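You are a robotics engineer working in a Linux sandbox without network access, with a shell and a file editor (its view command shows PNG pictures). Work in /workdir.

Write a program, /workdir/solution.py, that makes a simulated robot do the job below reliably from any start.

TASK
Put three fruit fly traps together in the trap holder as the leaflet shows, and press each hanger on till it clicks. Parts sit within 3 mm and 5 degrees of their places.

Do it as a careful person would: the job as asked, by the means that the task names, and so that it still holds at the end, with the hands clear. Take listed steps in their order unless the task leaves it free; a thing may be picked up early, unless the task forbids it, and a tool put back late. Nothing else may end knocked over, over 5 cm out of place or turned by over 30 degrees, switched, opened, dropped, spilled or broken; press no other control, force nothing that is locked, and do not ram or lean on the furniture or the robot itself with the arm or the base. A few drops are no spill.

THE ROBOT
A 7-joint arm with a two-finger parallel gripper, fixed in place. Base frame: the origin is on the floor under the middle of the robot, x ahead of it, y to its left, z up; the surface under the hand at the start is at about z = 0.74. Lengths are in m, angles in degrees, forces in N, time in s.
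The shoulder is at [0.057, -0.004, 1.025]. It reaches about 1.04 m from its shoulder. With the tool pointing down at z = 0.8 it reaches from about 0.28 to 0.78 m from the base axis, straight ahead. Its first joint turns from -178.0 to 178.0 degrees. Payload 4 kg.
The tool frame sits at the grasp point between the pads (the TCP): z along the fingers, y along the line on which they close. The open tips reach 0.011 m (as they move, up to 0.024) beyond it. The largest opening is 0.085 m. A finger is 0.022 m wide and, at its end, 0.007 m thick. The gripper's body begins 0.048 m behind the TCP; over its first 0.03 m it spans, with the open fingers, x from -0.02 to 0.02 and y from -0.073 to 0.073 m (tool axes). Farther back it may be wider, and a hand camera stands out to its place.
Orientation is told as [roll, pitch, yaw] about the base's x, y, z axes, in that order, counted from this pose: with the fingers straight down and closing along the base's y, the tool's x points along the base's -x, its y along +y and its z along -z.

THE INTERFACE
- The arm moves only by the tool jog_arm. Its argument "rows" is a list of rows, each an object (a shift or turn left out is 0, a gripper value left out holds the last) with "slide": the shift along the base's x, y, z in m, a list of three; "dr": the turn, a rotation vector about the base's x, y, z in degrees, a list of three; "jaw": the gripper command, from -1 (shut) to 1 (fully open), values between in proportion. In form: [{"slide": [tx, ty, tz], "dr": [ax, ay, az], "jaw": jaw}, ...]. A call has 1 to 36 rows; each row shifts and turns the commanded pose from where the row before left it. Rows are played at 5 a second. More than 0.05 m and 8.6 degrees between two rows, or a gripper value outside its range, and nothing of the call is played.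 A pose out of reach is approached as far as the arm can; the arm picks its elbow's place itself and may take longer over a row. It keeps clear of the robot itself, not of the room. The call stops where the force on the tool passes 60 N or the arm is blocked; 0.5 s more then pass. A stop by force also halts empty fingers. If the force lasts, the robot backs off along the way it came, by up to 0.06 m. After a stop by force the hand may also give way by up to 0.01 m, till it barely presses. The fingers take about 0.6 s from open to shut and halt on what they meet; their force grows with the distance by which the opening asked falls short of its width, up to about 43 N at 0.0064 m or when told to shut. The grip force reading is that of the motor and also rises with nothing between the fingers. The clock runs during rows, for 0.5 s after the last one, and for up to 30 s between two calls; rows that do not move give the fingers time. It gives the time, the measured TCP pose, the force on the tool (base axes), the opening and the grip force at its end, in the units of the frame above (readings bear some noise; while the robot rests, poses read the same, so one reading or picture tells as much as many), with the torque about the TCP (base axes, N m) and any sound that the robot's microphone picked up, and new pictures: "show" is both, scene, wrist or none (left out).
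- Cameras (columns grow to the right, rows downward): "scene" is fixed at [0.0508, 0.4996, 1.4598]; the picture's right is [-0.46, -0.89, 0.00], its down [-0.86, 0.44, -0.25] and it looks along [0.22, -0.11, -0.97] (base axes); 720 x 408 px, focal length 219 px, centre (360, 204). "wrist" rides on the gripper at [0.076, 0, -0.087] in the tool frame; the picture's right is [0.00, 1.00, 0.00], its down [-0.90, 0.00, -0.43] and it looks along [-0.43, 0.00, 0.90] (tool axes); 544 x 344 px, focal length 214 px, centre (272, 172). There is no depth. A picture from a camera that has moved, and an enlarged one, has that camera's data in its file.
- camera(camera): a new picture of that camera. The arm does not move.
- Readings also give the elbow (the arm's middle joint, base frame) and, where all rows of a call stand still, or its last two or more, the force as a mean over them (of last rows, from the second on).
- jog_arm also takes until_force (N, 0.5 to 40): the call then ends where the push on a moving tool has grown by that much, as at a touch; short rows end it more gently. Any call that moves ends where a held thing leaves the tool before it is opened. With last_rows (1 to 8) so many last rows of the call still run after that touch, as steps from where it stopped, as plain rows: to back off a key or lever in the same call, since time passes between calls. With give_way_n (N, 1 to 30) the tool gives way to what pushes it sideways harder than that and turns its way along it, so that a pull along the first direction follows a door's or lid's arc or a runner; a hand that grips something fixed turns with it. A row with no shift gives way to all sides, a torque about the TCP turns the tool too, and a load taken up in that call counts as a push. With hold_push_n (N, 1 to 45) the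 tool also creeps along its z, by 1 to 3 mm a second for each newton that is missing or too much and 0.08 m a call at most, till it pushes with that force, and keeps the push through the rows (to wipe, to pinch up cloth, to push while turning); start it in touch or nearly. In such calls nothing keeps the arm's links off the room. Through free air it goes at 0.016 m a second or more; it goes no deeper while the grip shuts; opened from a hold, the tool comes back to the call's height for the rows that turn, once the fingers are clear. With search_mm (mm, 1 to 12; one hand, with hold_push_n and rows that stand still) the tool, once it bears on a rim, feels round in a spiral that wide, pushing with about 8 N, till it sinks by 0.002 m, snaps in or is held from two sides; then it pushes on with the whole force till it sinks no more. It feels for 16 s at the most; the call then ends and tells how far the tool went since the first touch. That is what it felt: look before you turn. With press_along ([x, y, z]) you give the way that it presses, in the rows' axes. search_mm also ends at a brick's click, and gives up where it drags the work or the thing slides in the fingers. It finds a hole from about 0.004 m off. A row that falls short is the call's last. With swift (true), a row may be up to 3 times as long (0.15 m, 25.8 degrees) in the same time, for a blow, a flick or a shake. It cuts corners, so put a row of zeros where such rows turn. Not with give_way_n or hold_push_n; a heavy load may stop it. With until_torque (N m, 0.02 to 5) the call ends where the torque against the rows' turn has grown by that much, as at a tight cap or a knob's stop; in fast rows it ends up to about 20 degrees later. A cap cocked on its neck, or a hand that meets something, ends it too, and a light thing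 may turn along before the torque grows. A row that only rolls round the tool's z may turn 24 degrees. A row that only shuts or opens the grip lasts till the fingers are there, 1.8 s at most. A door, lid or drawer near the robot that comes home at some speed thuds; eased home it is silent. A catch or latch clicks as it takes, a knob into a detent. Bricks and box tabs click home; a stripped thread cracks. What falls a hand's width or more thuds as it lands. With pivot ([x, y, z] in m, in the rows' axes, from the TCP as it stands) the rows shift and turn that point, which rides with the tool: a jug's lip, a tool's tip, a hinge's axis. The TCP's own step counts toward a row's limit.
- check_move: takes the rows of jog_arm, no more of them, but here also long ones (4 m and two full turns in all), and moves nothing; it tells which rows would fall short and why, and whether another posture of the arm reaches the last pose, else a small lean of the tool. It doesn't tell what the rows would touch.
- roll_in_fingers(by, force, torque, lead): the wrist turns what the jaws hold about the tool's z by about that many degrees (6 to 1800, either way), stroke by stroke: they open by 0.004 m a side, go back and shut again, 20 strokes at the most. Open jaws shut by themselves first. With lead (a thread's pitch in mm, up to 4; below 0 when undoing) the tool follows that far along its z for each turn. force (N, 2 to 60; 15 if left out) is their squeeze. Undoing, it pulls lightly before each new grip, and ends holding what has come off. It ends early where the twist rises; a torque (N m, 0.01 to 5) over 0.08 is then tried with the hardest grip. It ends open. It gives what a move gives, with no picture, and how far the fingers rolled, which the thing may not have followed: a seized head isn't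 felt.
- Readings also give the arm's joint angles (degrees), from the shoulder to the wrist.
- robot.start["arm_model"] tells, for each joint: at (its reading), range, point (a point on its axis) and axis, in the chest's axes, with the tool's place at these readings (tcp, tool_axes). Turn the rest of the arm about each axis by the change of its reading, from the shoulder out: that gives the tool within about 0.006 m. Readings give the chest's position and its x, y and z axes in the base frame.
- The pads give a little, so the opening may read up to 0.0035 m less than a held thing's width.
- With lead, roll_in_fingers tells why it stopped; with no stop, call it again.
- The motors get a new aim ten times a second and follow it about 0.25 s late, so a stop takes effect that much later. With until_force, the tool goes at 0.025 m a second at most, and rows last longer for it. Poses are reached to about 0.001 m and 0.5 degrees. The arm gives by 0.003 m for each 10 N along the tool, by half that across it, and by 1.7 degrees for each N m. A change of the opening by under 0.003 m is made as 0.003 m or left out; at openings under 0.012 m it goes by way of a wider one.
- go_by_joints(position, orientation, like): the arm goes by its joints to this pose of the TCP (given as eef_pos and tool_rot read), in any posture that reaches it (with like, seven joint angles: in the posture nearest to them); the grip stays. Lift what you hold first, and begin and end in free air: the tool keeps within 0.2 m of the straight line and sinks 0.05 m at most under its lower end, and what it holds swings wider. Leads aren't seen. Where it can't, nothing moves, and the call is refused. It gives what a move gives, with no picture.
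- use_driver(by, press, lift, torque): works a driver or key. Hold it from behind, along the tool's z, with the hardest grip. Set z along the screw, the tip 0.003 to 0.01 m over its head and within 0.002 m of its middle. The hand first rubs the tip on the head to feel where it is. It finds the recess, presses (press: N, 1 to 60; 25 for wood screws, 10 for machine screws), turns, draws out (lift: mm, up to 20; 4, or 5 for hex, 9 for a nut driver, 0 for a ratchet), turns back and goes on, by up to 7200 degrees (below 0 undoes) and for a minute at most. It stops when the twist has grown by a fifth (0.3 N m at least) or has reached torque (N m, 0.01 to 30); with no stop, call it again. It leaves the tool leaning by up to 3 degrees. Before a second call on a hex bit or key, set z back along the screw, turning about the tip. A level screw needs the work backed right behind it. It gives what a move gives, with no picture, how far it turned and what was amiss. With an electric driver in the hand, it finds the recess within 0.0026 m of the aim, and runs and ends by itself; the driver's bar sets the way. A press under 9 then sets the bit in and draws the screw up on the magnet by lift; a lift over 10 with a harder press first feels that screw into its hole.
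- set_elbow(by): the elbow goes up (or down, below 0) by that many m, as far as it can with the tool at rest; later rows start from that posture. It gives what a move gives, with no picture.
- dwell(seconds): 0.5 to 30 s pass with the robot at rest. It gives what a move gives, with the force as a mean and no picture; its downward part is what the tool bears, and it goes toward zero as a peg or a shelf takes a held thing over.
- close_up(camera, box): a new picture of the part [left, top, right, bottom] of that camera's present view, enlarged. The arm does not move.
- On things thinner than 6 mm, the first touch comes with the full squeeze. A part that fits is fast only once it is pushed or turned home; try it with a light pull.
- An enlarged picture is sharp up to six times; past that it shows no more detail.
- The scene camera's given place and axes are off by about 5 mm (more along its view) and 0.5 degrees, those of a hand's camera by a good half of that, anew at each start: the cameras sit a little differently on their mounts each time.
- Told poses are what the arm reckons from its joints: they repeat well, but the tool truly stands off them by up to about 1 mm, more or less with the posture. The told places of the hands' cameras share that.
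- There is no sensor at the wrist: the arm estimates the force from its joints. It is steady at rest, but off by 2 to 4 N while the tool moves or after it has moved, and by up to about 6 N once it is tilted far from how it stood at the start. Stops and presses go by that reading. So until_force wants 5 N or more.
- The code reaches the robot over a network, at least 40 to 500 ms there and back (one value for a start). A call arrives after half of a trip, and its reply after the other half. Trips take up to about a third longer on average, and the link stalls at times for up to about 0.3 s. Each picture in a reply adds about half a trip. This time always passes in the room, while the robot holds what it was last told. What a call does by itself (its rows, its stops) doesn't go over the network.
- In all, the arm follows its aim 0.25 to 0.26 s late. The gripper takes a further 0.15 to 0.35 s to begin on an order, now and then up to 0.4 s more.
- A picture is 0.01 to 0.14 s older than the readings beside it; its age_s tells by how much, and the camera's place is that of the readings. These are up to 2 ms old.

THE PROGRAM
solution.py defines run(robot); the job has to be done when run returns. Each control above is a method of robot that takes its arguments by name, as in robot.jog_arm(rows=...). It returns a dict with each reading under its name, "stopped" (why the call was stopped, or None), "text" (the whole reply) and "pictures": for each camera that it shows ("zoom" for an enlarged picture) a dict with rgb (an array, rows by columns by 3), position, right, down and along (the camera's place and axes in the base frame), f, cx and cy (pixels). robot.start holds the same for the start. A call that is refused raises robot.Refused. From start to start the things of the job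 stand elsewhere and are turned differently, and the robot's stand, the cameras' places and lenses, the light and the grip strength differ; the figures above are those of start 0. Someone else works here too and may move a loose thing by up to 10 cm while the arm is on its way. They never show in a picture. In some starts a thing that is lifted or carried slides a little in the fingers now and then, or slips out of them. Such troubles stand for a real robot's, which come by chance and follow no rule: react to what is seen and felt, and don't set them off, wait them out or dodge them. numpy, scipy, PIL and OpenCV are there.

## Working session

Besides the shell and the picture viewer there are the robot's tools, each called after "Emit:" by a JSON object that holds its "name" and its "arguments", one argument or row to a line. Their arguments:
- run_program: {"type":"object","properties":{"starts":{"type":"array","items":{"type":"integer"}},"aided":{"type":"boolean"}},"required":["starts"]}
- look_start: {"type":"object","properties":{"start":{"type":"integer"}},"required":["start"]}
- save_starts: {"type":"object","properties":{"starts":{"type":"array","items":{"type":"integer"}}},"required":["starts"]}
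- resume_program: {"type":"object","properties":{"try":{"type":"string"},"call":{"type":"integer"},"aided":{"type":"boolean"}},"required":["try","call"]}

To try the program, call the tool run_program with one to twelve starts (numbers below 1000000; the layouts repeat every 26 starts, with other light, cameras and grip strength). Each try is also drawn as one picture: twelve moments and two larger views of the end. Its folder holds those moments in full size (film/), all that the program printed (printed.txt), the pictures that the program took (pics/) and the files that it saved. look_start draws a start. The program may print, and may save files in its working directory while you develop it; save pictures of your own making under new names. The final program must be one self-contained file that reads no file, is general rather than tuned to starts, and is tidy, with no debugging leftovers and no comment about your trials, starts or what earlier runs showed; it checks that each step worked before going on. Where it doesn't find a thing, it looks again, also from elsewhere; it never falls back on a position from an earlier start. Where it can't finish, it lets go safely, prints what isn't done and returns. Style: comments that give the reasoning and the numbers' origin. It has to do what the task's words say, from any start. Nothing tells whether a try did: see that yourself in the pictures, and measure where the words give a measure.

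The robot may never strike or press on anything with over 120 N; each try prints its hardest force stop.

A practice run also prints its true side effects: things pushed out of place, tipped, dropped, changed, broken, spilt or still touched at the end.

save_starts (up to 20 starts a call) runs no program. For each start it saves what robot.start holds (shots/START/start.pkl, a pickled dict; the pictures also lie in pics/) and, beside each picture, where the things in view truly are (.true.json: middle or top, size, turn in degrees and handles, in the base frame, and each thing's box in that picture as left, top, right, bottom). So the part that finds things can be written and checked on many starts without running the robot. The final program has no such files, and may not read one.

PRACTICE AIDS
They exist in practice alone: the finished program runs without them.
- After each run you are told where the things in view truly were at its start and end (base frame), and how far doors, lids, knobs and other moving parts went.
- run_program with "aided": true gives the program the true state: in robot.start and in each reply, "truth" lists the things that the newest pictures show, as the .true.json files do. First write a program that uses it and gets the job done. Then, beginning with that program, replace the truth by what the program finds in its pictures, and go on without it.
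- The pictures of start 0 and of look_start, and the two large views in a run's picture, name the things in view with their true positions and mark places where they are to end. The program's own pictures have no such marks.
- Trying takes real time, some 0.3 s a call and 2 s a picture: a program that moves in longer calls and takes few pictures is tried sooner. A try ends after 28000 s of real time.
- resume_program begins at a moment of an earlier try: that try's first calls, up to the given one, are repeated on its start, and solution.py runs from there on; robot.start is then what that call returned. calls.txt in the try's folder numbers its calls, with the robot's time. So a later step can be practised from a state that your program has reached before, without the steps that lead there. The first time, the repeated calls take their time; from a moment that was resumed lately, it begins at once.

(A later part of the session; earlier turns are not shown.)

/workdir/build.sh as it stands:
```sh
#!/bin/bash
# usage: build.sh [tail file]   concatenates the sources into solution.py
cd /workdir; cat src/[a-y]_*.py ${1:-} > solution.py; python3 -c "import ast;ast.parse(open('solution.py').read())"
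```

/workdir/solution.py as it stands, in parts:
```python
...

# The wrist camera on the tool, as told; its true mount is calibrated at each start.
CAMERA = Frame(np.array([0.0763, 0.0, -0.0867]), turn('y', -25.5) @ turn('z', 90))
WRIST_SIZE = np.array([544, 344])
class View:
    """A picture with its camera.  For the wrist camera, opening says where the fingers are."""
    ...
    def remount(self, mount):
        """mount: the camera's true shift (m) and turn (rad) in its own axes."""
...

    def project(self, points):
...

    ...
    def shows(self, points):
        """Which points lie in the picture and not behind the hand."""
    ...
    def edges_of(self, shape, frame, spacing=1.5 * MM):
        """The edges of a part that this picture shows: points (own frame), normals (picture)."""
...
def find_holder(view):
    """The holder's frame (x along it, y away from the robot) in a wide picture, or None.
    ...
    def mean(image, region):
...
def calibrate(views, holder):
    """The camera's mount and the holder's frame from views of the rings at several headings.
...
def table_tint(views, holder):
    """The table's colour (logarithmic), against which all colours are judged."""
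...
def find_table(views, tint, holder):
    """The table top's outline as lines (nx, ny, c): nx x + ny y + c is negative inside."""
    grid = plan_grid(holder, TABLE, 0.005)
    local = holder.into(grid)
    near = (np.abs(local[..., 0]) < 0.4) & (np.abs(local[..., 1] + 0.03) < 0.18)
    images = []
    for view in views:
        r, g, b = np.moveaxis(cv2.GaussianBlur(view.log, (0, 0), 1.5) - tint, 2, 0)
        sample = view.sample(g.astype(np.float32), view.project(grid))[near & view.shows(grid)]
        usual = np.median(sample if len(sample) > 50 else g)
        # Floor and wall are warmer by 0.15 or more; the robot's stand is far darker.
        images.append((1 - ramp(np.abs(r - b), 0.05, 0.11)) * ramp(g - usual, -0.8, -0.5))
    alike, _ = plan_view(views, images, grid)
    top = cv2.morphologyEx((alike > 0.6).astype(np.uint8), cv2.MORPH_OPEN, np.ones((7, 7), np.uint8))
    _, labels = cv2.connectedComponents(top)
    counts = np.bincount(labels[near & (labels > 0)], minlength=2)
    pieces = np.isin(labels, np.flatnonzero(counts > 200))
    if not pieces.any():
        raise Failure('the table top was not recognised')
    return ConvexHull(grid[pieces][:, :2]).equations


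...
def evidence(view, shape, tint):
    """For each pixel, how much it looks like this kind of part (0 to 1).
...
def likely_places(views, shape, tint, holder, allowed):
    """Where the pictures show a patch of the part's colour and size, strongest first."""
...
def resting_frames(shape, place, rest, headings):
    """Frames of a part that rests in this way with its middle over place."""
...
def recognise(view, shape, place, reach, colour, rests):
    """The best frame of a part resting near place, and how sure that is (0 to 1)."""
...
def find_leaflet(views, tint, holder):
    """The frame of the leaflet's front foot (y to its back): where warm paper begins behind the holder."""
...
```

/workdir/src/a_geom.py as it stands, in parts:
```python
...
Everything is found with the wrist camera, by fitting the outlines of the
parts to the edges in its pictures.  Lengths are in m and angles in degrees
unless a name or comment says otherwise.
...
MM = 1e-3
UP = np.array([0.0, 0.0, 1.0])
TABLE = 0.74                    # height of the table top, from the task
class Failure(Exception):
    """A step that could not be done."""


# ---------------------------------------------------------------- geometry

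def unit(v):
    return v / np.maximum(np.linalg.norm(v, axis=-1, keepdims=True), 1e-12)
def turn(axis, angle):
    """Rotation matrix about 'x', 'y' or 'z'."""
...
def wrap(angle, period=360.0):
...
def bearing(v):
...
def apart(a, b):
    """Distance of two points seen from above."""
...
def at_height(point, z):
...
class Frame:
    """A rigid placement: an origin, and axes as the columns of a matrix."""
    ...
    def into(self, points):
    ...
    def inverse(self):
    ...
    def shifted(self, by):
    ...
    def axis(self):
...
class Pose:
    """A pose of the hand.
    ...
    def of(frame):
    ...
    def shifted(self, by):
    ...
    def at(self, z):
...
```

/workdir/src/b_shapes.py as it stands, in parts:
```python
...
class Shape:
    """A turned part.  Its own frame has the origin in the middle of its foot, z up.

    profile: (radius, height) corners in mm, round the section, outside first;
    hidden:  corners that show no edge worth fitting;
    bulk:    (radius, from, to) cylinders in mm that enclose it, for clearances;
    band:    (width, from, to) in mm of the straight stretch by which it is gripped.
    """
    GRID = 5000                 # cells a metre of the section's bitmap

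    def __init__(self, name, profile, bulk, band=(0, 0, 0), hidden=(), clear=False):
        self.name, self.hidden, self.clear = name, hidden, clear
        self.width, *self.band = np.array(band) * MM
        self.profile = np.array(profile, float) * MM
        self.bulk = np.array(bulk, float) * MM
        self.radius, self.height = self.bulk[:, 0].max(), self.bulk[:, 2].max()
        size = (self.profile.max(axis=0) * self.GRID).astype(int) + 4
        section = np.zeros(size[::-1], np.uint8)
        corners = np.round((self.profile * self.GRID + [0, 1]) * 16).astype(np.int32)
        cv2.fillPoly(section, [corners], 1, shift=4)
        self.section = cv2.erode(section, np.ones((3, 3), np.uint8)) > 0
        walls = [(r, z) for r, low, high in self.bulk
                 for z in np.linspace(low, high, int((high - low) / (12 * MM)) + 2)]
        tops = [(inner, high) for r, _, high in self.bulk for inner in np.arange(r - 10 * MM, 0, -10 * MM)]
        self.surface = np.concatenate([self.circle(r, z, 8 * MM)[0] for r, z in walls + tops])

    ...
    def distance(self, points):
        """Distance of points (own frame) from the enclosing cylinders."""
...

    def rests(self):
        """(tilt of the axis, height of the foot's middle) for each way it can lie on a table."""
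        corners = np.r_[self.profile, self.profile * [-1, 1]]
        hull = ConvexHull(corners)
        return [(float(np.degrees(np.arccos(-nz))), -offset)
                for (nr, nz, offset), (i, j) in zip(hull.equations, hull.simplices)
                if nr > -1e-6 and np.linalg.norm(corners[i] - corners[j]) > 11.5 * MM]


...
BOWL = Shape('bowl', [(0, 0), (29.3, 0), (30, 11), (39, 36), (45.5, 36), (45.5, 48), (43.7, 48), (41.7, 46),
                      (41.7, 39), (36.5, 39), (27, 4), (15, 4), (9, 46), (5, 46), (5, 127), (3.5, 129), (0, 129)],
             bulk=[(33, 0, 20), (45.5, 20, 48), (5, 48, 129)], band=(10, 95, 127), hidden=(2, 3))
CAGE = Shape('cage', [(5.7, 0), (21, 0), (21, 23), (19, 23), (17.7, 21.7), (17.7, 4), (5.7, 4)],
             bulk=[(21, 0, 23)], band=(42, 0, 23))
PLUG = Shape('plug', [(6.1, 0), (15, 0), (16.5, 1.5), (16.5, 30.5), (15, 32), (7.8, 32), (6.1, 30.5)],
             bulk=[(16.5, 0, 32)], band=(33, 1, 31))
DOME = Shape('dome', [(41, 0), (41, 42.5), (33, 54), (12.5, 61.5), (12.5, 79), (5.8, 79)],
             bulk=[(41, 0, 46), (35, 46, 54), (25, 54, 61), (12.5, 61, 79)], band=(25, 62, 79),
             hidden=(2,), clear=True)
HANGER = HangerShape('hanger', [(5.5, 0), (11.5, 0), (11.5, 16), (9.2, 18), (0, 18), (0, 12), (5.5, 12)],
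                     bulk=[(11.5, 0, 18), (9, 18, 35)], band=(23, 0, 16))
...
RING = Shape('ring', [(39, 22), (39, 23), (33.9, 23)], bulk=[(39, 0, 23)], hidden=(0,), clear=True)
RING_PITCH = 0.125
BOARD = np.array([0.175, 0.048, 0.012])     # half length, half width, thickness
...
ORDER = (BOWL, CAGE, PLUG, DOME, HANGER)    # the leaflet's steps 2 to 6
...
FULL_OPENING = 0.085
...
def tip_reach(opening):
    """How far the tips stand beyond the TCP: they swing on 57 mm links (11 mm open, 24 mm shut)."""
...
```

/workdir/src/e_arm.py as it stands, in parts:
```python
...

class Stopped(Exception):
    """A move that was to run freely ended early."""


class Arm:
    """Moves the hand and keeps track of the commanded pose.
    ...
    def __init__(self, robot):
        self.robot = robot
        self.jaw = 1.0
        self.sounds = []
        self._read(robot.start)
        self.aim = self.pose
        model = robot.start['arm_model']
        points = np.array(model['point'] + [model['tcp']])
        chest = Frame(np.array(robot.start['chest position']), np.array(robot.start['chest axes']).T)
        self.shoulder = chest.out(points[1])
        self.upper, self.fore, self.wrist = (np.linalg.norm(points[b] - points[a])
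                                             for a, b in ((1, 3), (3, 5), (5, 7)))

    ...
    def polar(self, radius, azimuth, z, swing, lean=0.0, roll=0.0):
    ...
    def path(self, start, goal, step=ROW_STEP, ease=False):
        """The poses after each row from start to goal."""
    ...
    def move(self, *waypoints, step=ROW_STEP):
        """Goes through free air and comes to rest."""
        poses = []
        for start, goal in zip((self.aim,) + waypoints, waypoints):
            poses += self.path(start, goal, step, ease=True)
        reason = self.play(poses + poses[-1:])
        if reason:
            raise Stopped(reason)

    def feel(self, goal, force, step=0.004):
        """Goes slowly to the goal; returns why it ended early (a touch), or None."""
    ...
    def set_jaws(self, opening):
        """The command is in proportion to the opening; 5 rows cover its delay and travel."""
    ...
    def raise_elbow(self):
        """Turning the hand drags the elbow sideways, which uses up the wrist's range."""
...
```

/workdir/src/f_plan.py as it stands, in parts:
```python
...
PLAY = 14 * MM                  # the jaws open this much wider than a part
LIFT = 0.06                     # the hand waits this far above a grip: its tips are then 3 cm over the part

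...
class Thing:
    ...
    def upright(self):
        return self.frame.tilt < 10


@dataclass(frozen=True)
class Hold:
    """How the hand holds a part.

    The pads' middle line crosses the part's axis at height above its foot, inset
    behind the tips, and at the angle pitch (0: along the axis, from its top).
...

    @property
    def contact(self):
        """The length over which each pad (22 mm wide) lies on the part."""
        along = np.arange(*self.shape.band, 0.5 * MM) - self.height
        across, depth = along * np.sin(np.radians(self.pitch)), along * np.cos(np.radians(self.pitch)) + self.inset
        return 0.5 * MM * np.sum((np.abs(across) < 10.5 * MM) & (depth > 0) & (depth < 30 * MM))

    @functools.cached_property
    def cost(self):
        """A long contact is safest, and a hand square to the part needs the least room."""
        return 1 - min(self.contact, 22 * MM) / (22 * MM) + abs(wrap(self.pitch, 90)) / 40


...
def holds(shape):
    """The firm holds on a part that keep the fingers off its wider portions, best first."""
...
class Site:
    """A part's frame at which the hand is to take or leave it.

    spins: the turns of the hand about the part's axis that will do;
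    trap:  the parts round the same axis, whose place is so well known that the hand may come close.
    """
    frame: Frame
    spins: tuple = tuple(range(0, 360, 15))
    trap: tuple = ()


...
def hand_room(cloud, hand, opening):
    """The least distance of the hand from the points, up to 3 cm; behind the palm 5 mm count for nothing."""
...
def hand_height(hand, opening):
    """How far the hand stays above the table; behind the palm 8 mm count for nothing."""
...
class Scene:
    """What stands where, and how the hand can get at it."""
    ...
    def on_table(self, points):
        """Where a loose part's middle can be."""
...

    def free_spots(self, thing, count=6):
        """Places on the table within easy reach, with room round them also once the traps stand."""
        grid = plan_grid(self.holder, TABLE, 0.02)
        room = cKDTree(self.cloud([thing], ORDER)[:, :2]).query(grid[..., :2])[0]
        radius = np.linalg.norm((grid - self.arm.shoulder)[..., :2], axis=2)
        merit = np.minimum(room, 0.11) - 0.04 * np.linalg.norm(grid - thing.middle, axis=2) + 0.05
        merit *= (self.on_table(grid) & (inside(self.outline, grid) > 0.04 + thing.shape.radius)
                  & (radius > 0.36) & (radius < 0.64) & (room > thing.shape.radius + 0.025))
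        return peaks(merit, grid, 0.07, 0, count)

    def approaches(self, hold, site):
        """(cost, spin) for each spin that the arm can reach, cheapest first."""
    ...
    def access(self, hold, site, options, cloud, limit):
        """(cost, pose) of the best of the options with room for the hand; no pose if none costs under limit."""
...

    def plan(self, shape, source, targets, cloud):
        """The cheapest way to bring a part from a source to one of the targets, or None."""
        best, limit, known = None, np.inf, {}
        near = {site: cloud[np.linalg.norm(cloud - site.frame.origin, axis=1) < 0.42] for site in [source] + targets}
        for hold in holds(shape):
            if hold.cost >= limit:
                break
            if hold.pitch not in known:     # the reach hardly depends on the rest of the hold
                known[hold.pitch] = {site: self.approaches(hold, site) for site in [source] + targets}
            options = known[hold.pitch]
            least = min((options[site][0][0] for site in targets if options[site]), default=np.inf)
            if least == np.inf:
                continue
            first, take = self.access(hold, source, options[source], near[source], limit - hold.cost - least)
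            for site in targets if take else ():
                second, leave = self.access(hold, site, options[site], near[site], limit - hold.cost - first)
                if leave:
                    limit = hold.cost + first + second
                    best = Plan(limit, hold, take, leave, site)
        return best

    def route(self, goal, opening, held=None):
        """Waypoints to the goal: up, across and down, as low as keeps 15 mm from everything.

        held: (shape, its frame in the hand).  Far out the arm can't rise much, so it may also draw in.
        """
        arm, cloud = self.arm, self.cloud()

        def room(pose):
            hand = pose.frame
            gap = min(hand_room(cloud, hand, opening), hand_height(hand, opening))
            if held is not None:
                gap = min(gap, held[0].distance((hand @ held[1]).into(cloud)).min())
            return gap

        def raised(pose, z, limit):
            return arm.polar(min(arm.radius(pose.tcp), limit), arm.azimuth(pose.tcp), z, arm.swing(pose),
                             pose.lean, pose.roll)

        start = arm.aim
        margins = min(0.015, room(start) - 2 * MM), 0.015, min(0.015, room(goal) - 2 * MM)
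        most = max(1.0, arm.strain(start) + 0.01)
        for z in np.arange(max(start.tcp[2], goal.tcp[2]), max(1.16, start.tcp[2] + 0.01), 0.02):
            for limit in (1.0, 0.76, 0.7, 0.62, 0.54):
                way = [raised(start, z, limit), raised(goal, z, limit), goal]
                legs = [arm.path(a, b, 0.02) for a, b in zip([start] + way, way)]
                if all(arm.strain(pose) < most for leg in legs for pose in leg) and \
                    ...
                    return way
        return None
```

```bash
cd /workdir && python3 - <<'E'
s=open('src/b_shapes.py').read()
s=s.replace('''RING_PITCH = 0.125''','''# The top 30 mm of a bowl's stem, in the bowl's frame.
STEM = Shape('stem', [(5, 99), (5, 127), (3.5, 129), (0, 129), (0, 99)], bulk=[(5, 99, 129)], hidden=(0,))
RING_PITCH = 0.125''')
open('src/b_shapes.py','w').write(s)
s=open('src/e_arm.py').read()
s=s.replace('''class Stopped(Exception):
    """A move that was to run freely ended early."""


''','').replace("raise Stopped(reason)","raise Mishap(f'a free move ended early: {reason}')")
open('src/e_arm.py','w').write(s)
s=open('src/a_geom.py').read()
s=s.replace('''    """A step that could not be done."""
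''','''    """A step that could not be done."""


class Mishap(Exception):
    """Something went otherwise than planned; after a fresh look the step can be tried anew."""
''')
open('src/a_geom.py','w').write(s)
E
cat > src/g_eyes.py <<'E'


# ---------------------------------------------------------------- looking round

class Eyes:
    """Takes the wrist camera round and keeps the scene up to date."""
    HIGH, LOW = 1.06, 0.94      # TCP heights for wide and for close looks; the traps reach 0.905
    # Quality of a fit: from close by, parts get over 0.48 and bare places under 0.25.
    FOUND = 0.36
    # From afar, shadows can pass for a dome or a hanger, so these need more or a closer look.
    CERTAIN = {BOWL: 0.5, CAGE: 0.5, PLUG: 0.5, DOME: 0.48, HANGER: 1.0}

    def __init__(self, robot, arm):
        self.robot, self.arm = robot, arm
        self.focal = robot.start['pictures']['wrist']['f']
        self.mount = np.zeros(6)
        self.scene = self.tint = None

    def look(self, point=None, half=None):
        """A wrist picture: the whole view, or enlarged to half a height of half round a point."""
        if point is None:
            picture = self.robot.camera(camera='wrist')['pictures']['wrist']
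        else:
            local = (self.arm.pose.frame @ CAMERA).into(point)
            extent = np.clip(self.focal * half / local[2] / WRIST_SIZE[1], 1 / 12, 1 / 2) * WRIST_SIZE
            middle = np.clip(WRIST_SIZE / 2 + self.focal * local[:2] / local[2], extent, WRIST_SIZE - extent)
            box = np.round(np.r_[middle - extent, middle + extent]).astype(int).tolist()
            picture = self.robot.close_up(camera='wrist', box=box)['pictures']['zoom']
        return View(picture, self.arm.opening, self.mount)

    def look_from(self, pose, point=None, half=None):
        self.arm.move(pose)
        self.arm.raise_elbow()
        return self.look(point, half)

    def sweep(self, azimuths, radius=0.52):
        """Wide views from high above, begun at the nearer end."""
        arm = self.arm
        arm.move(arm.aim.at(max(arm.aim.tcp[2], self.HIGH)))
        if abs(azimuths[-1] - arm.azimuth(arm.aim.tcp)) < abs(azimuths[0] - arm.azimuth(arm.aim.tcp)):
            azimuths = azimuths[::-1]
        swing = math.copysign(90, arm.swing(arm.aim))
        return [self.look_from(arm.polar(radius, azimuth, self.HIGH, swing)) for azimuth in azimuths]

    def sweep_table(self, holder, shift=0, radius=0.52):
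        """Six views 22 degrees apart cover the table, 0.6 m to either side of the holder."""
        return self.sweep(self.arm.azimuth(holder.origin) + shift + np.arange(-55, 56, 22), radius)

    def holder_guesses(self):
        """Where the start's pictures show the holder, and then a sweep round the robot."""
        pictures = self.robot.start['pictures']
        yield find_holder(View(pictures['scene']))
        yield find_holder(View(pictures['wrist'], self.arm.opening))
        for azimuth in (0, 35, 70, -35, -70):
            yield find_holder(self.sweep([azimuth])[0])

    def explore(self):
        """Finds the holder, the camera's mount, the table, the leaflet and the parts."""
        arm = self.arm
        for guess in self.holder_guesses():
            if guess is None:
                continue
            wide, close = self.sweep_table(guess), []
            side = math.copysign(1, arm.swing(arm.aim))
            for along, swing, z in ((-0.1, 120, 0.93), (0.1, 40, 0.98), (-0.1, -40, 0.98), (0.1, -120, 0.93)):
                over = guess.out([along, 0, 0])
                pose = arm.polar(min(arm.radius(over), 0.62), arm.azimuth(over), z, side * swing)
                close.append(self.look_from(pose, guess.out([0.62 * along, 0, 0.02]), 0.09))
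            mount, holder, found = calibrate(close, guess)
            if found > 0.6:
                break
        else:
            raise Failure('the holder was not found')
        self.mount = mount
        for view in wide:
            view.remount(mount)
        self.tint = table_tint(wide, holder)
        self.scene = Scene(arm, holder, find_leaflet(wide, self.tint, holder), find_table(wide, self.tint, holder))
        self.take_stock(wide)
        if self.missing():
            self.survey()

    def missing(self):
        """The kinds of which fewer than three are accounted for."""
        things = self.scene.loose + sum(self.scene.traps, [])
        return [shape for shape in ORDER if sum(thing.shape is shape for thing in things) < 3]

    def survey(self):
        """Looks the table over anew; if a part is missing, also from other places."""
        for shift, radius in ((0, 0.52), (11, 0.42), (-8, 0.62)):
            self.take_stock(self.sweep_table(self.scene.holder, shift, radius))
            if not self.missing():
                break

    def take_stock(self, views):
        """Lists the loose parts that the views show, tall ones first."""
        scene = self.scene
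        before, scene.loose = scene.loose, []
        doubtful = []
        for shape in (BOWL, DOME, CAGE, PLUG, HANGER):
            found = []
            for place in likely_places(views, shape, self.tint, scene.holder, lambda at: scene.vacant(at, shape)):
                view = max(views, key=lambda v: v.shows(place + 0.02 * np.r_[np.eye(3), -np.eye(3)]).mean()
                           + 0.3 * abs(unit(place - v.camera.origin)[2]))
                found.append(self.identify(view, shape, place, self.CERTAIN[shape]))
            for frame, quality in sorted(found, key=lambda result: -result[1]):
                thing = Thing(shape, frame)
                known = any(old.shape is shape and apart(old.middle, thing.middle) < 4 * MM for old in before)
                if quality > self.CERTAIN[shape] or (known and quality > self.FOUND):
                    self.enlist(thing)
                elif quality > 0.2:
                    doubtful.append(thing)
        for thing in doubtful:
            if thing.shape in self.missing() and scene.vacant(thing.middle, thing.shape):
                thing.frame, quality = self.identify(self.inspect(thing), thing.shape, thing.middle, self.FOUND + 0.1)
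                if quality > self.FOUND:
                    self.enlist(thing)

    def enlist(self, thing):
        if thing.shape in self.missing() and self.scene.vacant(thing.middle, thing.shape):
            self.scene.loose.append(thing)

    def identify(self, view, shape, place, enough, likely=None):
        """Fits a part near a place, in the likeliest way of lying first; returns its frame and the quality."""
        if likely is None:
            likely = 90 if shape is HANGER else 0
        colour, best = evidence(view, shape, self.tint), (None, -1.0)
        for rest in sorted(shape.rests, key=lambda rest: abs(rest[0] - likely)):
            result = recognise(view, shape, place, max(0.01, 0.4 * shape.radius), colour, [rest])
            best = max(best, result, key=lambda r: r[1])
            if best[1] > min(enough, 0.6):
                break
        return best

    def close_look(self, thing):
        return self.look(thing.middle, 0.035 + thing.shape.height / 2.4)

    def inspect(self, thing):
        """A close look at a thing from just above the tallest parts."""
        arm = self.arm
        swing = math.copysign(80, arm.swing(arm.aim))
        for radius in (0.64, 0.58, 0.52):
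            pose = arm.polar(np.clip(arm.radius(thing.middle), 0.32, radius), arm.azimuth(thing.middle), self.LOW, swing)
            pose = pose.shifted(-0.03 * level(pose.heading))
            if hand_room(self.scene.fixed, pose.frame, arm.opening) > 0.025:
                break
        arm.move(pose)
        arm.raise_elbow()
        return self.close_look(thing)
E
cat > src/h_job.py <<'E'


# ---------------------------------------------------------------- the job

class Job:
    TOUCH = 7.0                 # N; the force reading wanders by up to 4 N while the arm moves
    SQUEEZE = 7 * MM            # asking this much under a part's width gives the full grip
    PRESS = 35.0                # N; push fits take up to 30 N

    def __init__(self, robot):
        self.arm = Arm(robot)
        self.eyes = Eyes(robot, self.arm)
        self.scene = None
        self.held = None        # a Thing whose frame is in the hand's axes

    def do(self):
        self.eyes.explore()
        self.scene = self.eyes.scene
        self.persist(self.make_room)
        for shape in ORDER:
            for ring in range(3):
                self.persist(self.add, shape, ring)

    def persist(self, step, *arguments):
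        for _ in range(6):
            try:
                return step(*arguments)
            except Mishap as mishap:
                print(f'Looking again, since {mishap}.')
                self.withdraw()
                self.eyes.survey()
        raise Failure('a step went wrong six times')

    def withdraw(self):
        self.held = None
        self.arm.set_jaws(min(FULL_OPENING, self.arm.opening + 0.02))
        self.arm.move(self.arm.aim.shifted(0.05 * UP))

    # -------- choosing

    def plan_seat(self, thing, ring):
        """A plan that takes a part straight into a trap, or None."""
        scene, shape = self.scene, thing.shape
        if not thing.upright:
            return None
        trap = tuple(scene.traps[ring])
        # A hanger is held with its eye edge on to the camera, which shows the eye's angle best.
        spins = (0, 180) if shape is HANGER else ALL_ROUND
        return scene.plan(shape, Site(thing.frame, spins), [Site(scene.seat(shape, ring), spins, trap)],
                          scene.cloud((thing,) + trap))

    def plan_stand(self, thing, spots, cloud):
        return self.scene.plan(thing.shape, Site(thing.level), [Site(Frame(spot, np.eye(3))) for spot in spots], cloud)

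    def plan_table(self, thing):
        """A plan that puts a part on a free spot: upright, or else lying so that it can be stood up from there."""
        scene, shape = self.scene, thing.shape
        spots, cloud = scene.free_spots(thing), scene.cloud([thing])
        plan = self.plan_stand(thing, spots, cloud)
        if plan or thing.upright:
            return plan
        rest = min(shape.rests, key=lambda rest: abs(rest[0] - 90))
        later = scene.cloud([thing], ORDER)
        for spot in spots:
            lying = [resting_frames(shape, spot, rest, [heading])[0] for heading in range(0, 360, 45)]
            chances = [(self.plan_stand(Thing(shape, frame), [spot], later), frame) for frame in lying]
            chances = sorted((chance for chance in chances if chance[0]), key=lambda chance: chance[0].cost)
            plan = scene.plan(shape, Site(thing.level), [Site(frame) for _, frame in chances[:3]], cloud)
            if plan:
                return plan
        return None

    def make_room(self):
        """Moves the parts that the hand could no longer get at once the traps stand."""
        scene = self.scene
        for stage, shape in enumerate(ORDER[1:], 1):
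            for thing in [thing for thing in scene.loose if thing.shape is shape]:
                gone = [other for other in scene.loose if other.shape in ORDER[:stage + 1]]
                cloud = scene.cloud(gone, ORDER[:stage + 1])
                if scene.ease(thing, cloud) > 1.6 and self.plan_table(thing):
                    self.set_down(self.take(thing, lambda: self.plan_table(thing)))

    def add(self, shape, ring):
        """Puts the handiest part of a kind into a trap, after standing it up or moving it if need be."""
        for _ in range(6):
            things = [thing for thing in self.scene.loose if thing.shape is shape]
            if not things:
                raise Failure(f'no further {shape.name} was found')
            plans = [(self.plan_seat(thing, ring), thing) for thing in things]
            if any(plan for plan, _ in plans):
                thing = min((pair for pair in plans if pair[0]), key=lambda pair: pair[0].cost)[1]
                return self.fit(self.take(thing, lambda: self.plan_seat(thing, ring)), ring)
            plans = [(self.plan_table(thing), thing) for thing in things]
            if not any(plan for plan, _ in plans):
                raise Failure(f'the hand cannot get at a {shape.name}')
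            thing = min((pair for pair in plans if pair[0]),
                        key=lambda pair: (pair[0].target.frame.tilt, pair[0].cost))[1]
            self.set_down(self.take(thing, lambda: self.plan_table(thing)))
        raise Failure(f'a {shape.name} would not stand ready')

    # -------- handling

    def travel(self, goal):
        way = self.scene.route(goal, self.arm.opening, self.held)
        if way is None:
            raise Mishap('no free way was found')
        self.arm.move(*way, step=0.03 if self.held else Arm.ROW_STEP)
        self.arm.raise_elbow()

    def take(self, thing, make_plan):
        """Picks a part up, after a look from just above it; returns the plan that it was taken by."""
        arm, shape = self.arm, thing.shape
        arm.set_jaws(shape.width + PLAY)
        for looks in range(4):
            plan = make_plan()
            if plan is None:
                raise Mishap(f'the hand cannot get at the {shape.name} as it lies')
            above = plan.take.shifted(LIFT * UP)
            if looks and apart(above.tcp, arm.aim.tcp) < 0.015 and abs(wrap(above.heading - arm.aim.heading)) < 20:
                break
            self.travel(above)
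            frame, quality = self.eyes.identify(self.eyes.close_look(thing), shape, thing.middle,
                                                Eyes.FOUND + 0.1, thing.frame.tilt)
            if quality < Eyes.FOUND:
                raise Mishap(f'the {shape.name} is no longer where it was')
            thing.frame = frame
        arm.move(above)
        if arm.feel(plan.take, self.TOUCH):
            raise Mishap(f'the hand met something on its way down to the {shape.name}')
        arm.set_jaws(shape.width - self.SQUEEZE)
        if not self.gripping(shape):
            raise Mishap(f'the jaws closed to {arm.opening / MM:.0f} mm on the {shape.name}')
        grip = arm.pose.frame.inverse() @ thing.frame
        # The closing jaws have centred the part between them.
        off_centre = grip.out(plan.hold.height * UP)[1]
        self.held = Thing(shape, grip.shifted([0, -off_centre, 0]))
        self.scene.loose.remove(thing)
        arm.move(plan.take.shifted(0.025 * UP), step=0.01)
        return plan

    def gripping(self, shape):
        """The pads give, so the opening may read 3.5 mm under the width."""
        return -5 * MM < self.arm.opening - shape.width < 2 * MM

    def gauge(self, view):
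        """Measures how the held part sits in the hand."""
        shape, hand = self.held.shape, view.tool
        frame, found = refine(view, shape, hand @ self.held.frame, hand.axes,
                              (2, 0.5, 2, 0.7, 2, 6 if shape is HANGER else 0))
        self.held.frame = hand.inverse() @ frame
        return found

    def placing(self, target):
        """The hand's pose that brings the held part to a frame, with the least turning."""
        part = self.arm.pose.frame @ self.held.frame
        axes = Rotation.align_vectors(target.axis, part.axis)[0].as_matrix() @ part.axes
        return Pose.of(Frame(target.origin, axes) @ self.held.frame.inverse())

    def let_go(self, up):
        shape, self.held = self.held.shape, None
        self.arm.set_jaws(shape.width + PLAY)
        self.arm.move(self.arm.aim.shifted(up * UP), step=0.02)

    def set_down(self, plan):
        """Puts the held part on the table."""
        arm, shape, target = self.arm, self.held.shape, plan.target.frame
        self.travel(plan.leave.shifted(0.04 * UP))
        self.gauge(self.eyes.close_look(Thing(shape, arm.pose.frame @ self.held.frame)))
        down = self.placing(target)
        down = down.shifted(max(0.0, MM - hand_height(down.frame, shape.width)) * UP)
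        arm.move(down.shifted(0.015 * UP))
        if arm.feel(down, self.TOUCH, 0.003) and arm.pose.tcp[2] > down.tcp[2] + 4 * MM:
            raise Mishap(f'the {shape.name} met something above the table')
        self.scene.loose.append(Thing(shape, arm.pose.frame @ self.held.frame))
        self.let_go(LIFT)

    def fit(self, plan, ring):
        """Lowers the held part into its ring, or threads it onto the stem."""
        arm, scene, shape = self.arm, self.scene, self.held.shape
        seat = plan.target.frame
        entry = (TABLE + RING.height if shape is BOWL else TABLE + BOARD[2] + BOWL.height) - seat.origin[2]
        # Held a little to the side, the part leaves the camera a view of the stem.
        aside = 0 if shape is BOWL else shape.radius + 8 * MM
        self.travel(plan.leave.shifted((entry + 0.014) * UP - aside * level(plan.leave.heading)))
        part = Thing(shape, arm.pose.frame @ self.held.frame)
        view = self.eyes.look((part.middle + seat.origin + entry * UP) / 2, 0.03 + shape.height / 2.4)
        self.gauge(view)
        if shape is not BOWL:
            bowl = scene.traps[ring][0]
            stem, found = refine(view, STEM, bowl.frame, np.eye(3), (1.5, 1.5, 0.3, 0, 0, 0))
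            seat = Frame(at_height(stem.origin, seat.origin[2]), seat.axes)
        down = self.placing(seat)
        if shape is HANGER:
            eye = bearing((down.frame @ self.held.frame).axes[:, 0])
            twist = Frame(seat.origin, turn('z', wrap(bearing(seat.axes[:, 0]) - eye, 180)))
            down = Pose.of(twist @ down.frame.shifted(-seat.origin))
        arm.move(down.shifted((entry + 0.014) * UP), down.shifted((entry + 0.004) * UP))
        if shape is HANGER:
            arm.feel(down.shifted(-0.012 * UP), self.PRESS, 0.0015)
            arm.move(down)
        else:
            stopped = arm.feel(down.shifted((entry - 0.008) * UP), self.TOUCH, 0.002) or arm.feel(down, self.TOUCH)
            if stopped and arm.pose.tcp[2] > down.tcp[2] + 3 * MM:
                raise Mishap(f'the {shape.name} stuck {(arm.pose.tcp[2] - down.tcp[2]) / MM:.0f} mm above its seat')
        self.let_go(TABLE + 0.185 + tip_reach(shape.width) - arm.aim.tcp[2])
        thing = Thing(shape, seat)
        view = self.eyes.close_look(thing)
        frame, found = refine(view, shape, seat, np.eye(3), (1.5, 1.5, 1, 0, 0, 6 if shape is HANGER else 0))
        if shape is BOWL:
            thing.frame = Frame(at_height(frame.origin, seat.origin[2]), seat.axes)
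        scene.traps[ring].append(thing)


def run(robot):
    Job(robot).do()
E
python3 - <<'E'
s=open('/workdir/src/f_plan.py').read()
s=s.replace("spins: tuple = tuple(range(0, 360, 15))","spins: tuple = ALL_ROUND").replace("LIFT = 0.06 ","ALL_ROUND = tuple(range(0, 360, 15))\nLIFT = 0.06 ")
s=s.replace('''        return self.frame.tilt < 10
''','''        return self.frame.tilt < 10

    @property
    def level(self):
        """Its frame with y level, whatever its turn about its own axis."""
        return Frame(self.frame.origin, turn('z', bearing(self.frame.axis) * (not self.upright))
                     @ turn('y', self.frame.tilt))
''')
s=s.replace('''    def free_spots(''','''    def vacant(self, points, shape):
        """Where the middle of a further part of this shape can be."""
        local = np.abs(self.holder.into(points))
        allowed = self.on_table(points) & ((local[..., 0] > BOARD[0]) | (local[..., 1] > BOARD[1]))
        for thing in self.loose:
            gaps = np.linalg.norm((points - thing.middle)[..., :2], axis=-1)
            allowed &= gaps > 0.8 * (thing.shape.radius + shape.radius)
        return allowed

    def free_spots(''')
s=s.replace('''    def plan(self''','''    def ease(self, thing, cloud):
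        """The cost of the best way to pick a part up at all."""
        site, limit, known = Site(thing.level), np.inf, {}
        for hold in holds(thing.shape):
            if hold.cost < limit:
                if hold.pitch not in known:
                    known[hold.pitch] = self.approaches(hold, site)
                limit = hold.cost + self.access(hold, site, known[hold.pitch], cloud, limit - hold.cost)[0]
        return limit

    def plan(self''')
s=s.replace("held: (shape, its frame in the hand).  Far out","held is a Thing in the hand's axes.  Far out").replace("held[0].distance((hand @ held[1]).into(cloud))","held.shape.distance((hand @ held.frame).into(cloud))")
open('/workdir/src/f_plan.py','w').write(s)
s=open('/workdir/src/b_shapes.py').read()
s=s.replace('''    def rests(self):''','''    @functools.cached_property
    def rests(self):''')
s=s.replace('''        return [(float(np.degrees(np.arccos(-nz))), -offset)
                for (nr, nz, offset), (i, j) in zip(hull.equations, hull.simplices)
                if nr > -1e-6 and np.linalg.norm(corners[i] - corners[j]) > 11.5 * MM]''','''        faces = [(round(math.degrees(math.acos(-nz)), 1), -offset)
                 for (nr, nz, offset), (i, j) in zip(hull.equations, hull.simplices)
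                 if nr > -1e-6 and np.linalg.norm(corners[i] - corners[j]) > 11.5 * MM]
        return [face for face in faces if face[0] < 180 or self.inverts]''')
s=s.replace("hidden=(), clear=False):\n        self.name, self.hidden, self.clear = name, hidden, clear","hidden=(), clear=False, inverts=False):\n        self.name, self.hidden, self.clear, self.inverts = name, hidden, clear, inverts")
s=s.replace("band=(42, 0, 23))","band=(42, 0, 23), inverts=True)").replace("hidden=(2,), clear=True)","hidden=(2,), clear=True, inverts=True)")
s=s.replace('''by which it is gripped.
''','''by which it is gripped;
    clear:   its far edges show through it;
    inverts: it can stand on its head and is then the wrong way round.
''')
open('/workdir/src/b_shapes.py','w').write(s)
E
cat > dev/hook.py <<'E'


# ======== development hooks (never in the final file)
import pickle, time, traceback
from PIL import Image, ImageDraw
np.set_printoptions(precision=1, suppress=True, linewidth=200)
LOG = open('log.txt', 'w'); DBG = {'n': 0, 'job': None, 'views': []}
def log(*a):
    j = DBG['job']; print(f"[{j.arm.reply['time_s']:.0f}]" if j else '', *a, file=LOG, flush=True)
def truth_err(shape, frame):
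    T = [t for t in DBG.get('truth', []) if shape.name.replace('stem', 'bowl') in t['name']]
    if not T: return ''
    mid = frame.out([0, 0, shape.height / 2]); t = min(T, key=lambda t: np.linalg.norm(mid - t['centre']))
    return f"err{(mid - t['centre']) * 1e3} tilt {frame.tilt:.1f}/{t['tilt']} yaw {bearing(frame.axes[:, 0]):.1f}/{t['yaw']}"
def draw(view, fits, name):
    im = view.rgb.copy()
    for s, f in fits:
        p, _ = view.edges_of(s, f, 2.5 * MM)
        for x, y in np.round(view.project(f.out(p))).astype(int): im[y:y + 1, x:x + 1] = (255, 0, 255)
    Image.fromarray(im).save(f"o{view.n:03d}.jpg", quality=92)
_look = Eyes.look
def look(self, point=None, half=None):
    v = _look(self, point, half); DBG['n'] += 1; v.n = DBG['n']; v.fits = []
    return v
Eyes.look = look
_View = View.__init__
def vinit(self, picture, opening=None, mount=None):
    _View(self, picture, opening, mount); self.n = 0; self.fits = []
    DBG['views'].append(({k: picture[k] for k in ('rgb', 'position', 'right', 'down', 'along', 'f', 'cx', 'cy')}, opening, mount, DBG.get('truth'), DBG['n'] + 1))
View.__init__ = vinit
_refine = refine
def refine(view, shape, frame, *a, **k):
    f, found = _refine(view, shape, frame, *a, **k)
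    import sys
    who = sys._getframe(1).f_code.co_name
    if who not in ('recognise', 'calibrate', '<listcomp>'):
        log(f'  v{view.n} {who} {shape.name} found {found:.2f} moved{(f.origin - frame.origin) * 1e3}', truth_err(shape, f))
        view.fits.append((shape, f)); draw(view, view.fits, '')
    return f, found
_identify = Eyes.identify
def identify(self, view, shape, *a, **k):
    f, q = _identify(self, view, shape, *a, **k)
    if view.f > 230 or q > .3: log(f'  v{view.n} identify {shape.name} q{q:.2f} at{f.origin[:2] * 1e3}', truth_err(shape, f))
    if view.f > 230: draw(view, [(shape, f)], '')
    return f, q
Eyes.identify = identify
class Spy:
    def __init__(self, robot): self.r = robot; self.start = robot.start; self.Refused = robot.Refused; self.k = 0
    def __getattr__(self, name):
        def call(**kw):
            out = getattr(self.r, name)(**kw); self.k += 1; DBG['k'] = self.k
            if out.get('pictures') and 'truth' in out: DBG['truth'] = out['truth']
            if name == 'jog_arm' and (out['stopped'] or len(kw) > 1 or 'reach' in out['text'] or out.get('sound') or 'heard' in out['text']):
                log(f"  #{self.k} {({k: v for k, v in kw.items() if k != 'rows'})} n{len(kw['rows'])} stop={out['stopped']} z{out['eef_pos'][2] * 1e3:.1f} F{np.array(out['force'])} o{out['opening'] * 1e3:.1f}", {k: out[k] for k in out if 'sound' in k or 'heard' in k} or '')
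                if out['stopped'] or 'click' in out['text'] or 'reach' in out['text']: print(self.k, out['text'], file=open('texts.txt', 'a'))
            return out
        return call
def traced(cls, name, show):
    f = getattr(cls, name)
    def g(self, *a, **k):
        log(f"#{DBG.get('k')} {name}", show(self, *a))
        return f(self, *a, **k)
    setattr(cls, name, g)
def pl(j, P): h = P.hold; return f"{h.shape.name} c{P.cost:.2f} p{h.pitch} h{h.height * 1e3:.1f} i{h.inset * 1e3:.0f} take(sw{j.arm.swing(P.take):.0f} l{P.take.lean:.0f} r{P.take.roll:.0f}) leave(sw{j.arm.swing(P.leave):.0f} l{P.leave.lean:.0f}) tilt{P.target.frame.tilt:.0f} o{j.arm.opening * 1e3:.1f} q{np.round(j.arm.reply['joint angles']).astype(int)}"
traced(Job, 'take', lambda j, t, *a: f"{t.shape.name} {j.scene.holder.into(t.middle)[:2] * 100} r{j.arm.radius(t.middle):.2f}")
traced(Job, 'fit', lambda j, P, *a: pl(j, P))
traced(Job, 'set_down', lambda j, P, *a: pl(j, P))
traced(Eyes, 'survey', lambda *a: '')
_run, _init = run, Job.__init__
def init(self, robot): _init(self, robot); DBG['job'] = self
Job.__init__ = init
def run(robot):
    t0, c0 = time.time(), time.process_time()
    try: _run(Spy(robot))
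    except Exception: log(traceback.format_exc()); print(traceback.format_exc()[-600:])
    log('end', f'real {time.time() - t0:.0f} cpu {time.process_time() - c0:.0f}')
    j = DBG['job']
    pickle.dump({'views': DBG['views'], 'tint': j.eyes.tint, 'holder': j.scene and (j.scene.holder.origin, j.scene.holder.axes)}, open('V.pkl', 'wb'))
E
./build.sh dev/hook.py; python3 -c "
import os;os.chdir('/tmp');import sys;sys.path.insert(0,'/workdir')
from solution import *
for s in ORDER: print(s.name,s.rests)"
```

```text
bowl [(90.0, np.float64(0.0455)), (65.8, np.float64(0.02671930010163062)), (0.0, np.float64(-0.0)), (117.1, np.float64(0.062387072666094605))]
cage [(0.0, np.float64(-0.0)), (90.0, np.float64(0.021)), (180.0, np.float64(0.023))]
plug [(90.0, np.float64(0.0165)), (0.0, np.float64(-0.0))]
dome [(0.0, np.float64(-0.0)), (90.0, np.float64(0.041)), (180.0, np.float64(0.079)), (129.4, np.float64(0.05975813484956167)), (124.8, np.float64(0.057927354021645464))]
hanger [(0.0, np.float64(-0.0)), (90.0, np.float64(0.0115))]
```

Emit:
{"name": "run_program", "arguments": {
  "starts": [0],
  "aided": true
}}

```text
start 0: the program ran to its end; ended at 395 s after 163 calls; force stops 0; side effects: none; picture: runs/011_start0/film.png
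truly, at the start (base frame, m): trap bowl middle [0.271, 0.705, 0.804], turned 143.0 degrees; lure cage middle [0.509, 0.57, 0.751], turned 173.0 degrees; lure plug middle [0.156, 0.415, 0.756], turned -20.0 degrees; trap dome middle [0.581, 0.483, 0.779], turned 172.0 degrees; trap bowl middle [-0.035, 0.727, 0.804], turned 52.0 degrees; lure cage middle [0.294, 0.352, 0.751], turned 175.0 degrees; lure plug middle [0.399, 0.692, 0.756], turned -20.0 degrees; trap dome middle [0.657, 0.021, 0.779], turned 99.0 degrees; trap bowl middle [0.073, 0.618, 0.804], turned -150.0 degrees; lure cage middle [0.159, 0.539, 0.751], turned 103.0 degrees; lure plug middle [0.411, 0.343, 0.756], turned -92.0 degrees; trap dome middle [0.646, 0.272, 0.779], turned -178.0 degrees; trap hanger middle [0.55, 0.134, 0.751], turned -97.0 degrees; trap hanger middle [0.223, 0.395, 0.751], turned 77.0 degrees; trap hanger middle [0.69, 0.181, 0.751], turned -16.0 degrees
truly, at the end (base frame, m): trap bowl middle [0.417, 0.489, 0.816], turned 129.0 degrees; lure cage middle [0.505, 0.4, 0.809], turned 171.0 degrees; lure plug middle [0.328, 0.578, 0.818], turned -32.0 degrees; trap dome middle [0.581, 0.483, 0.779], turned 172.0 degrees; trap bowl middle [0.505, 0.4, 0.816], turned 8.0 degrees; lure cage middle [0.328, 0.577, 0.809], turned -170.0 degrees; lure plug middle [0.4, 0.696, 0.756], turned -19.0 degrees; trap bowl middle [0.328, 0.577, 0.816], turned -165.0 degrees; lure cage middle [0.417, 0.489, 0.809], turned 73.0 degrees; lure plug middle [0.416, 0.49, 0.818], turned -93.0 degrees; trap hanger middle [0.223, 0.395, 0.751], turned 77.0 degrees; leaflet middle [0.612, 0.705, 0.873], turned -48.0 degrees
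Looking again, since the jaws closed to 25 mm on the plug.
 ~~~~~~~~~~~~~~~~^^^^^^^^^^^^^^^^^^^^^^^^^^^^^^^^^^
  File "solution.py", line 1175, in sweep_table
    return self.sweep(self.arm.azimuth(holder.origin) + shift + np.arange(-55, 56, 22), radius)
           ~~~~~~~~~~^^^^^^^^^^^^^^^^^^^^^^^^^^^^^^^^^^^^^^^^^^^^^^^^^^^^^^^^^^^^^^^^^^^^^^^^^^
  File "solution.py", line 1167, in sweep
    arm.move(arm.aim.at(max(arm.aim.tcp[2], self.HIGH)))
    ~~~~~~~~^^^^^^^^^^^^^^^^^^^^^^^^^^^^^^^^^^^^^^^^^^^^
  File "solution.py", line 846, in move
    raise Mishap(f'a free move ended early: {reason}')
<run_path>.Mishap: a free move ended early: out of reach
```

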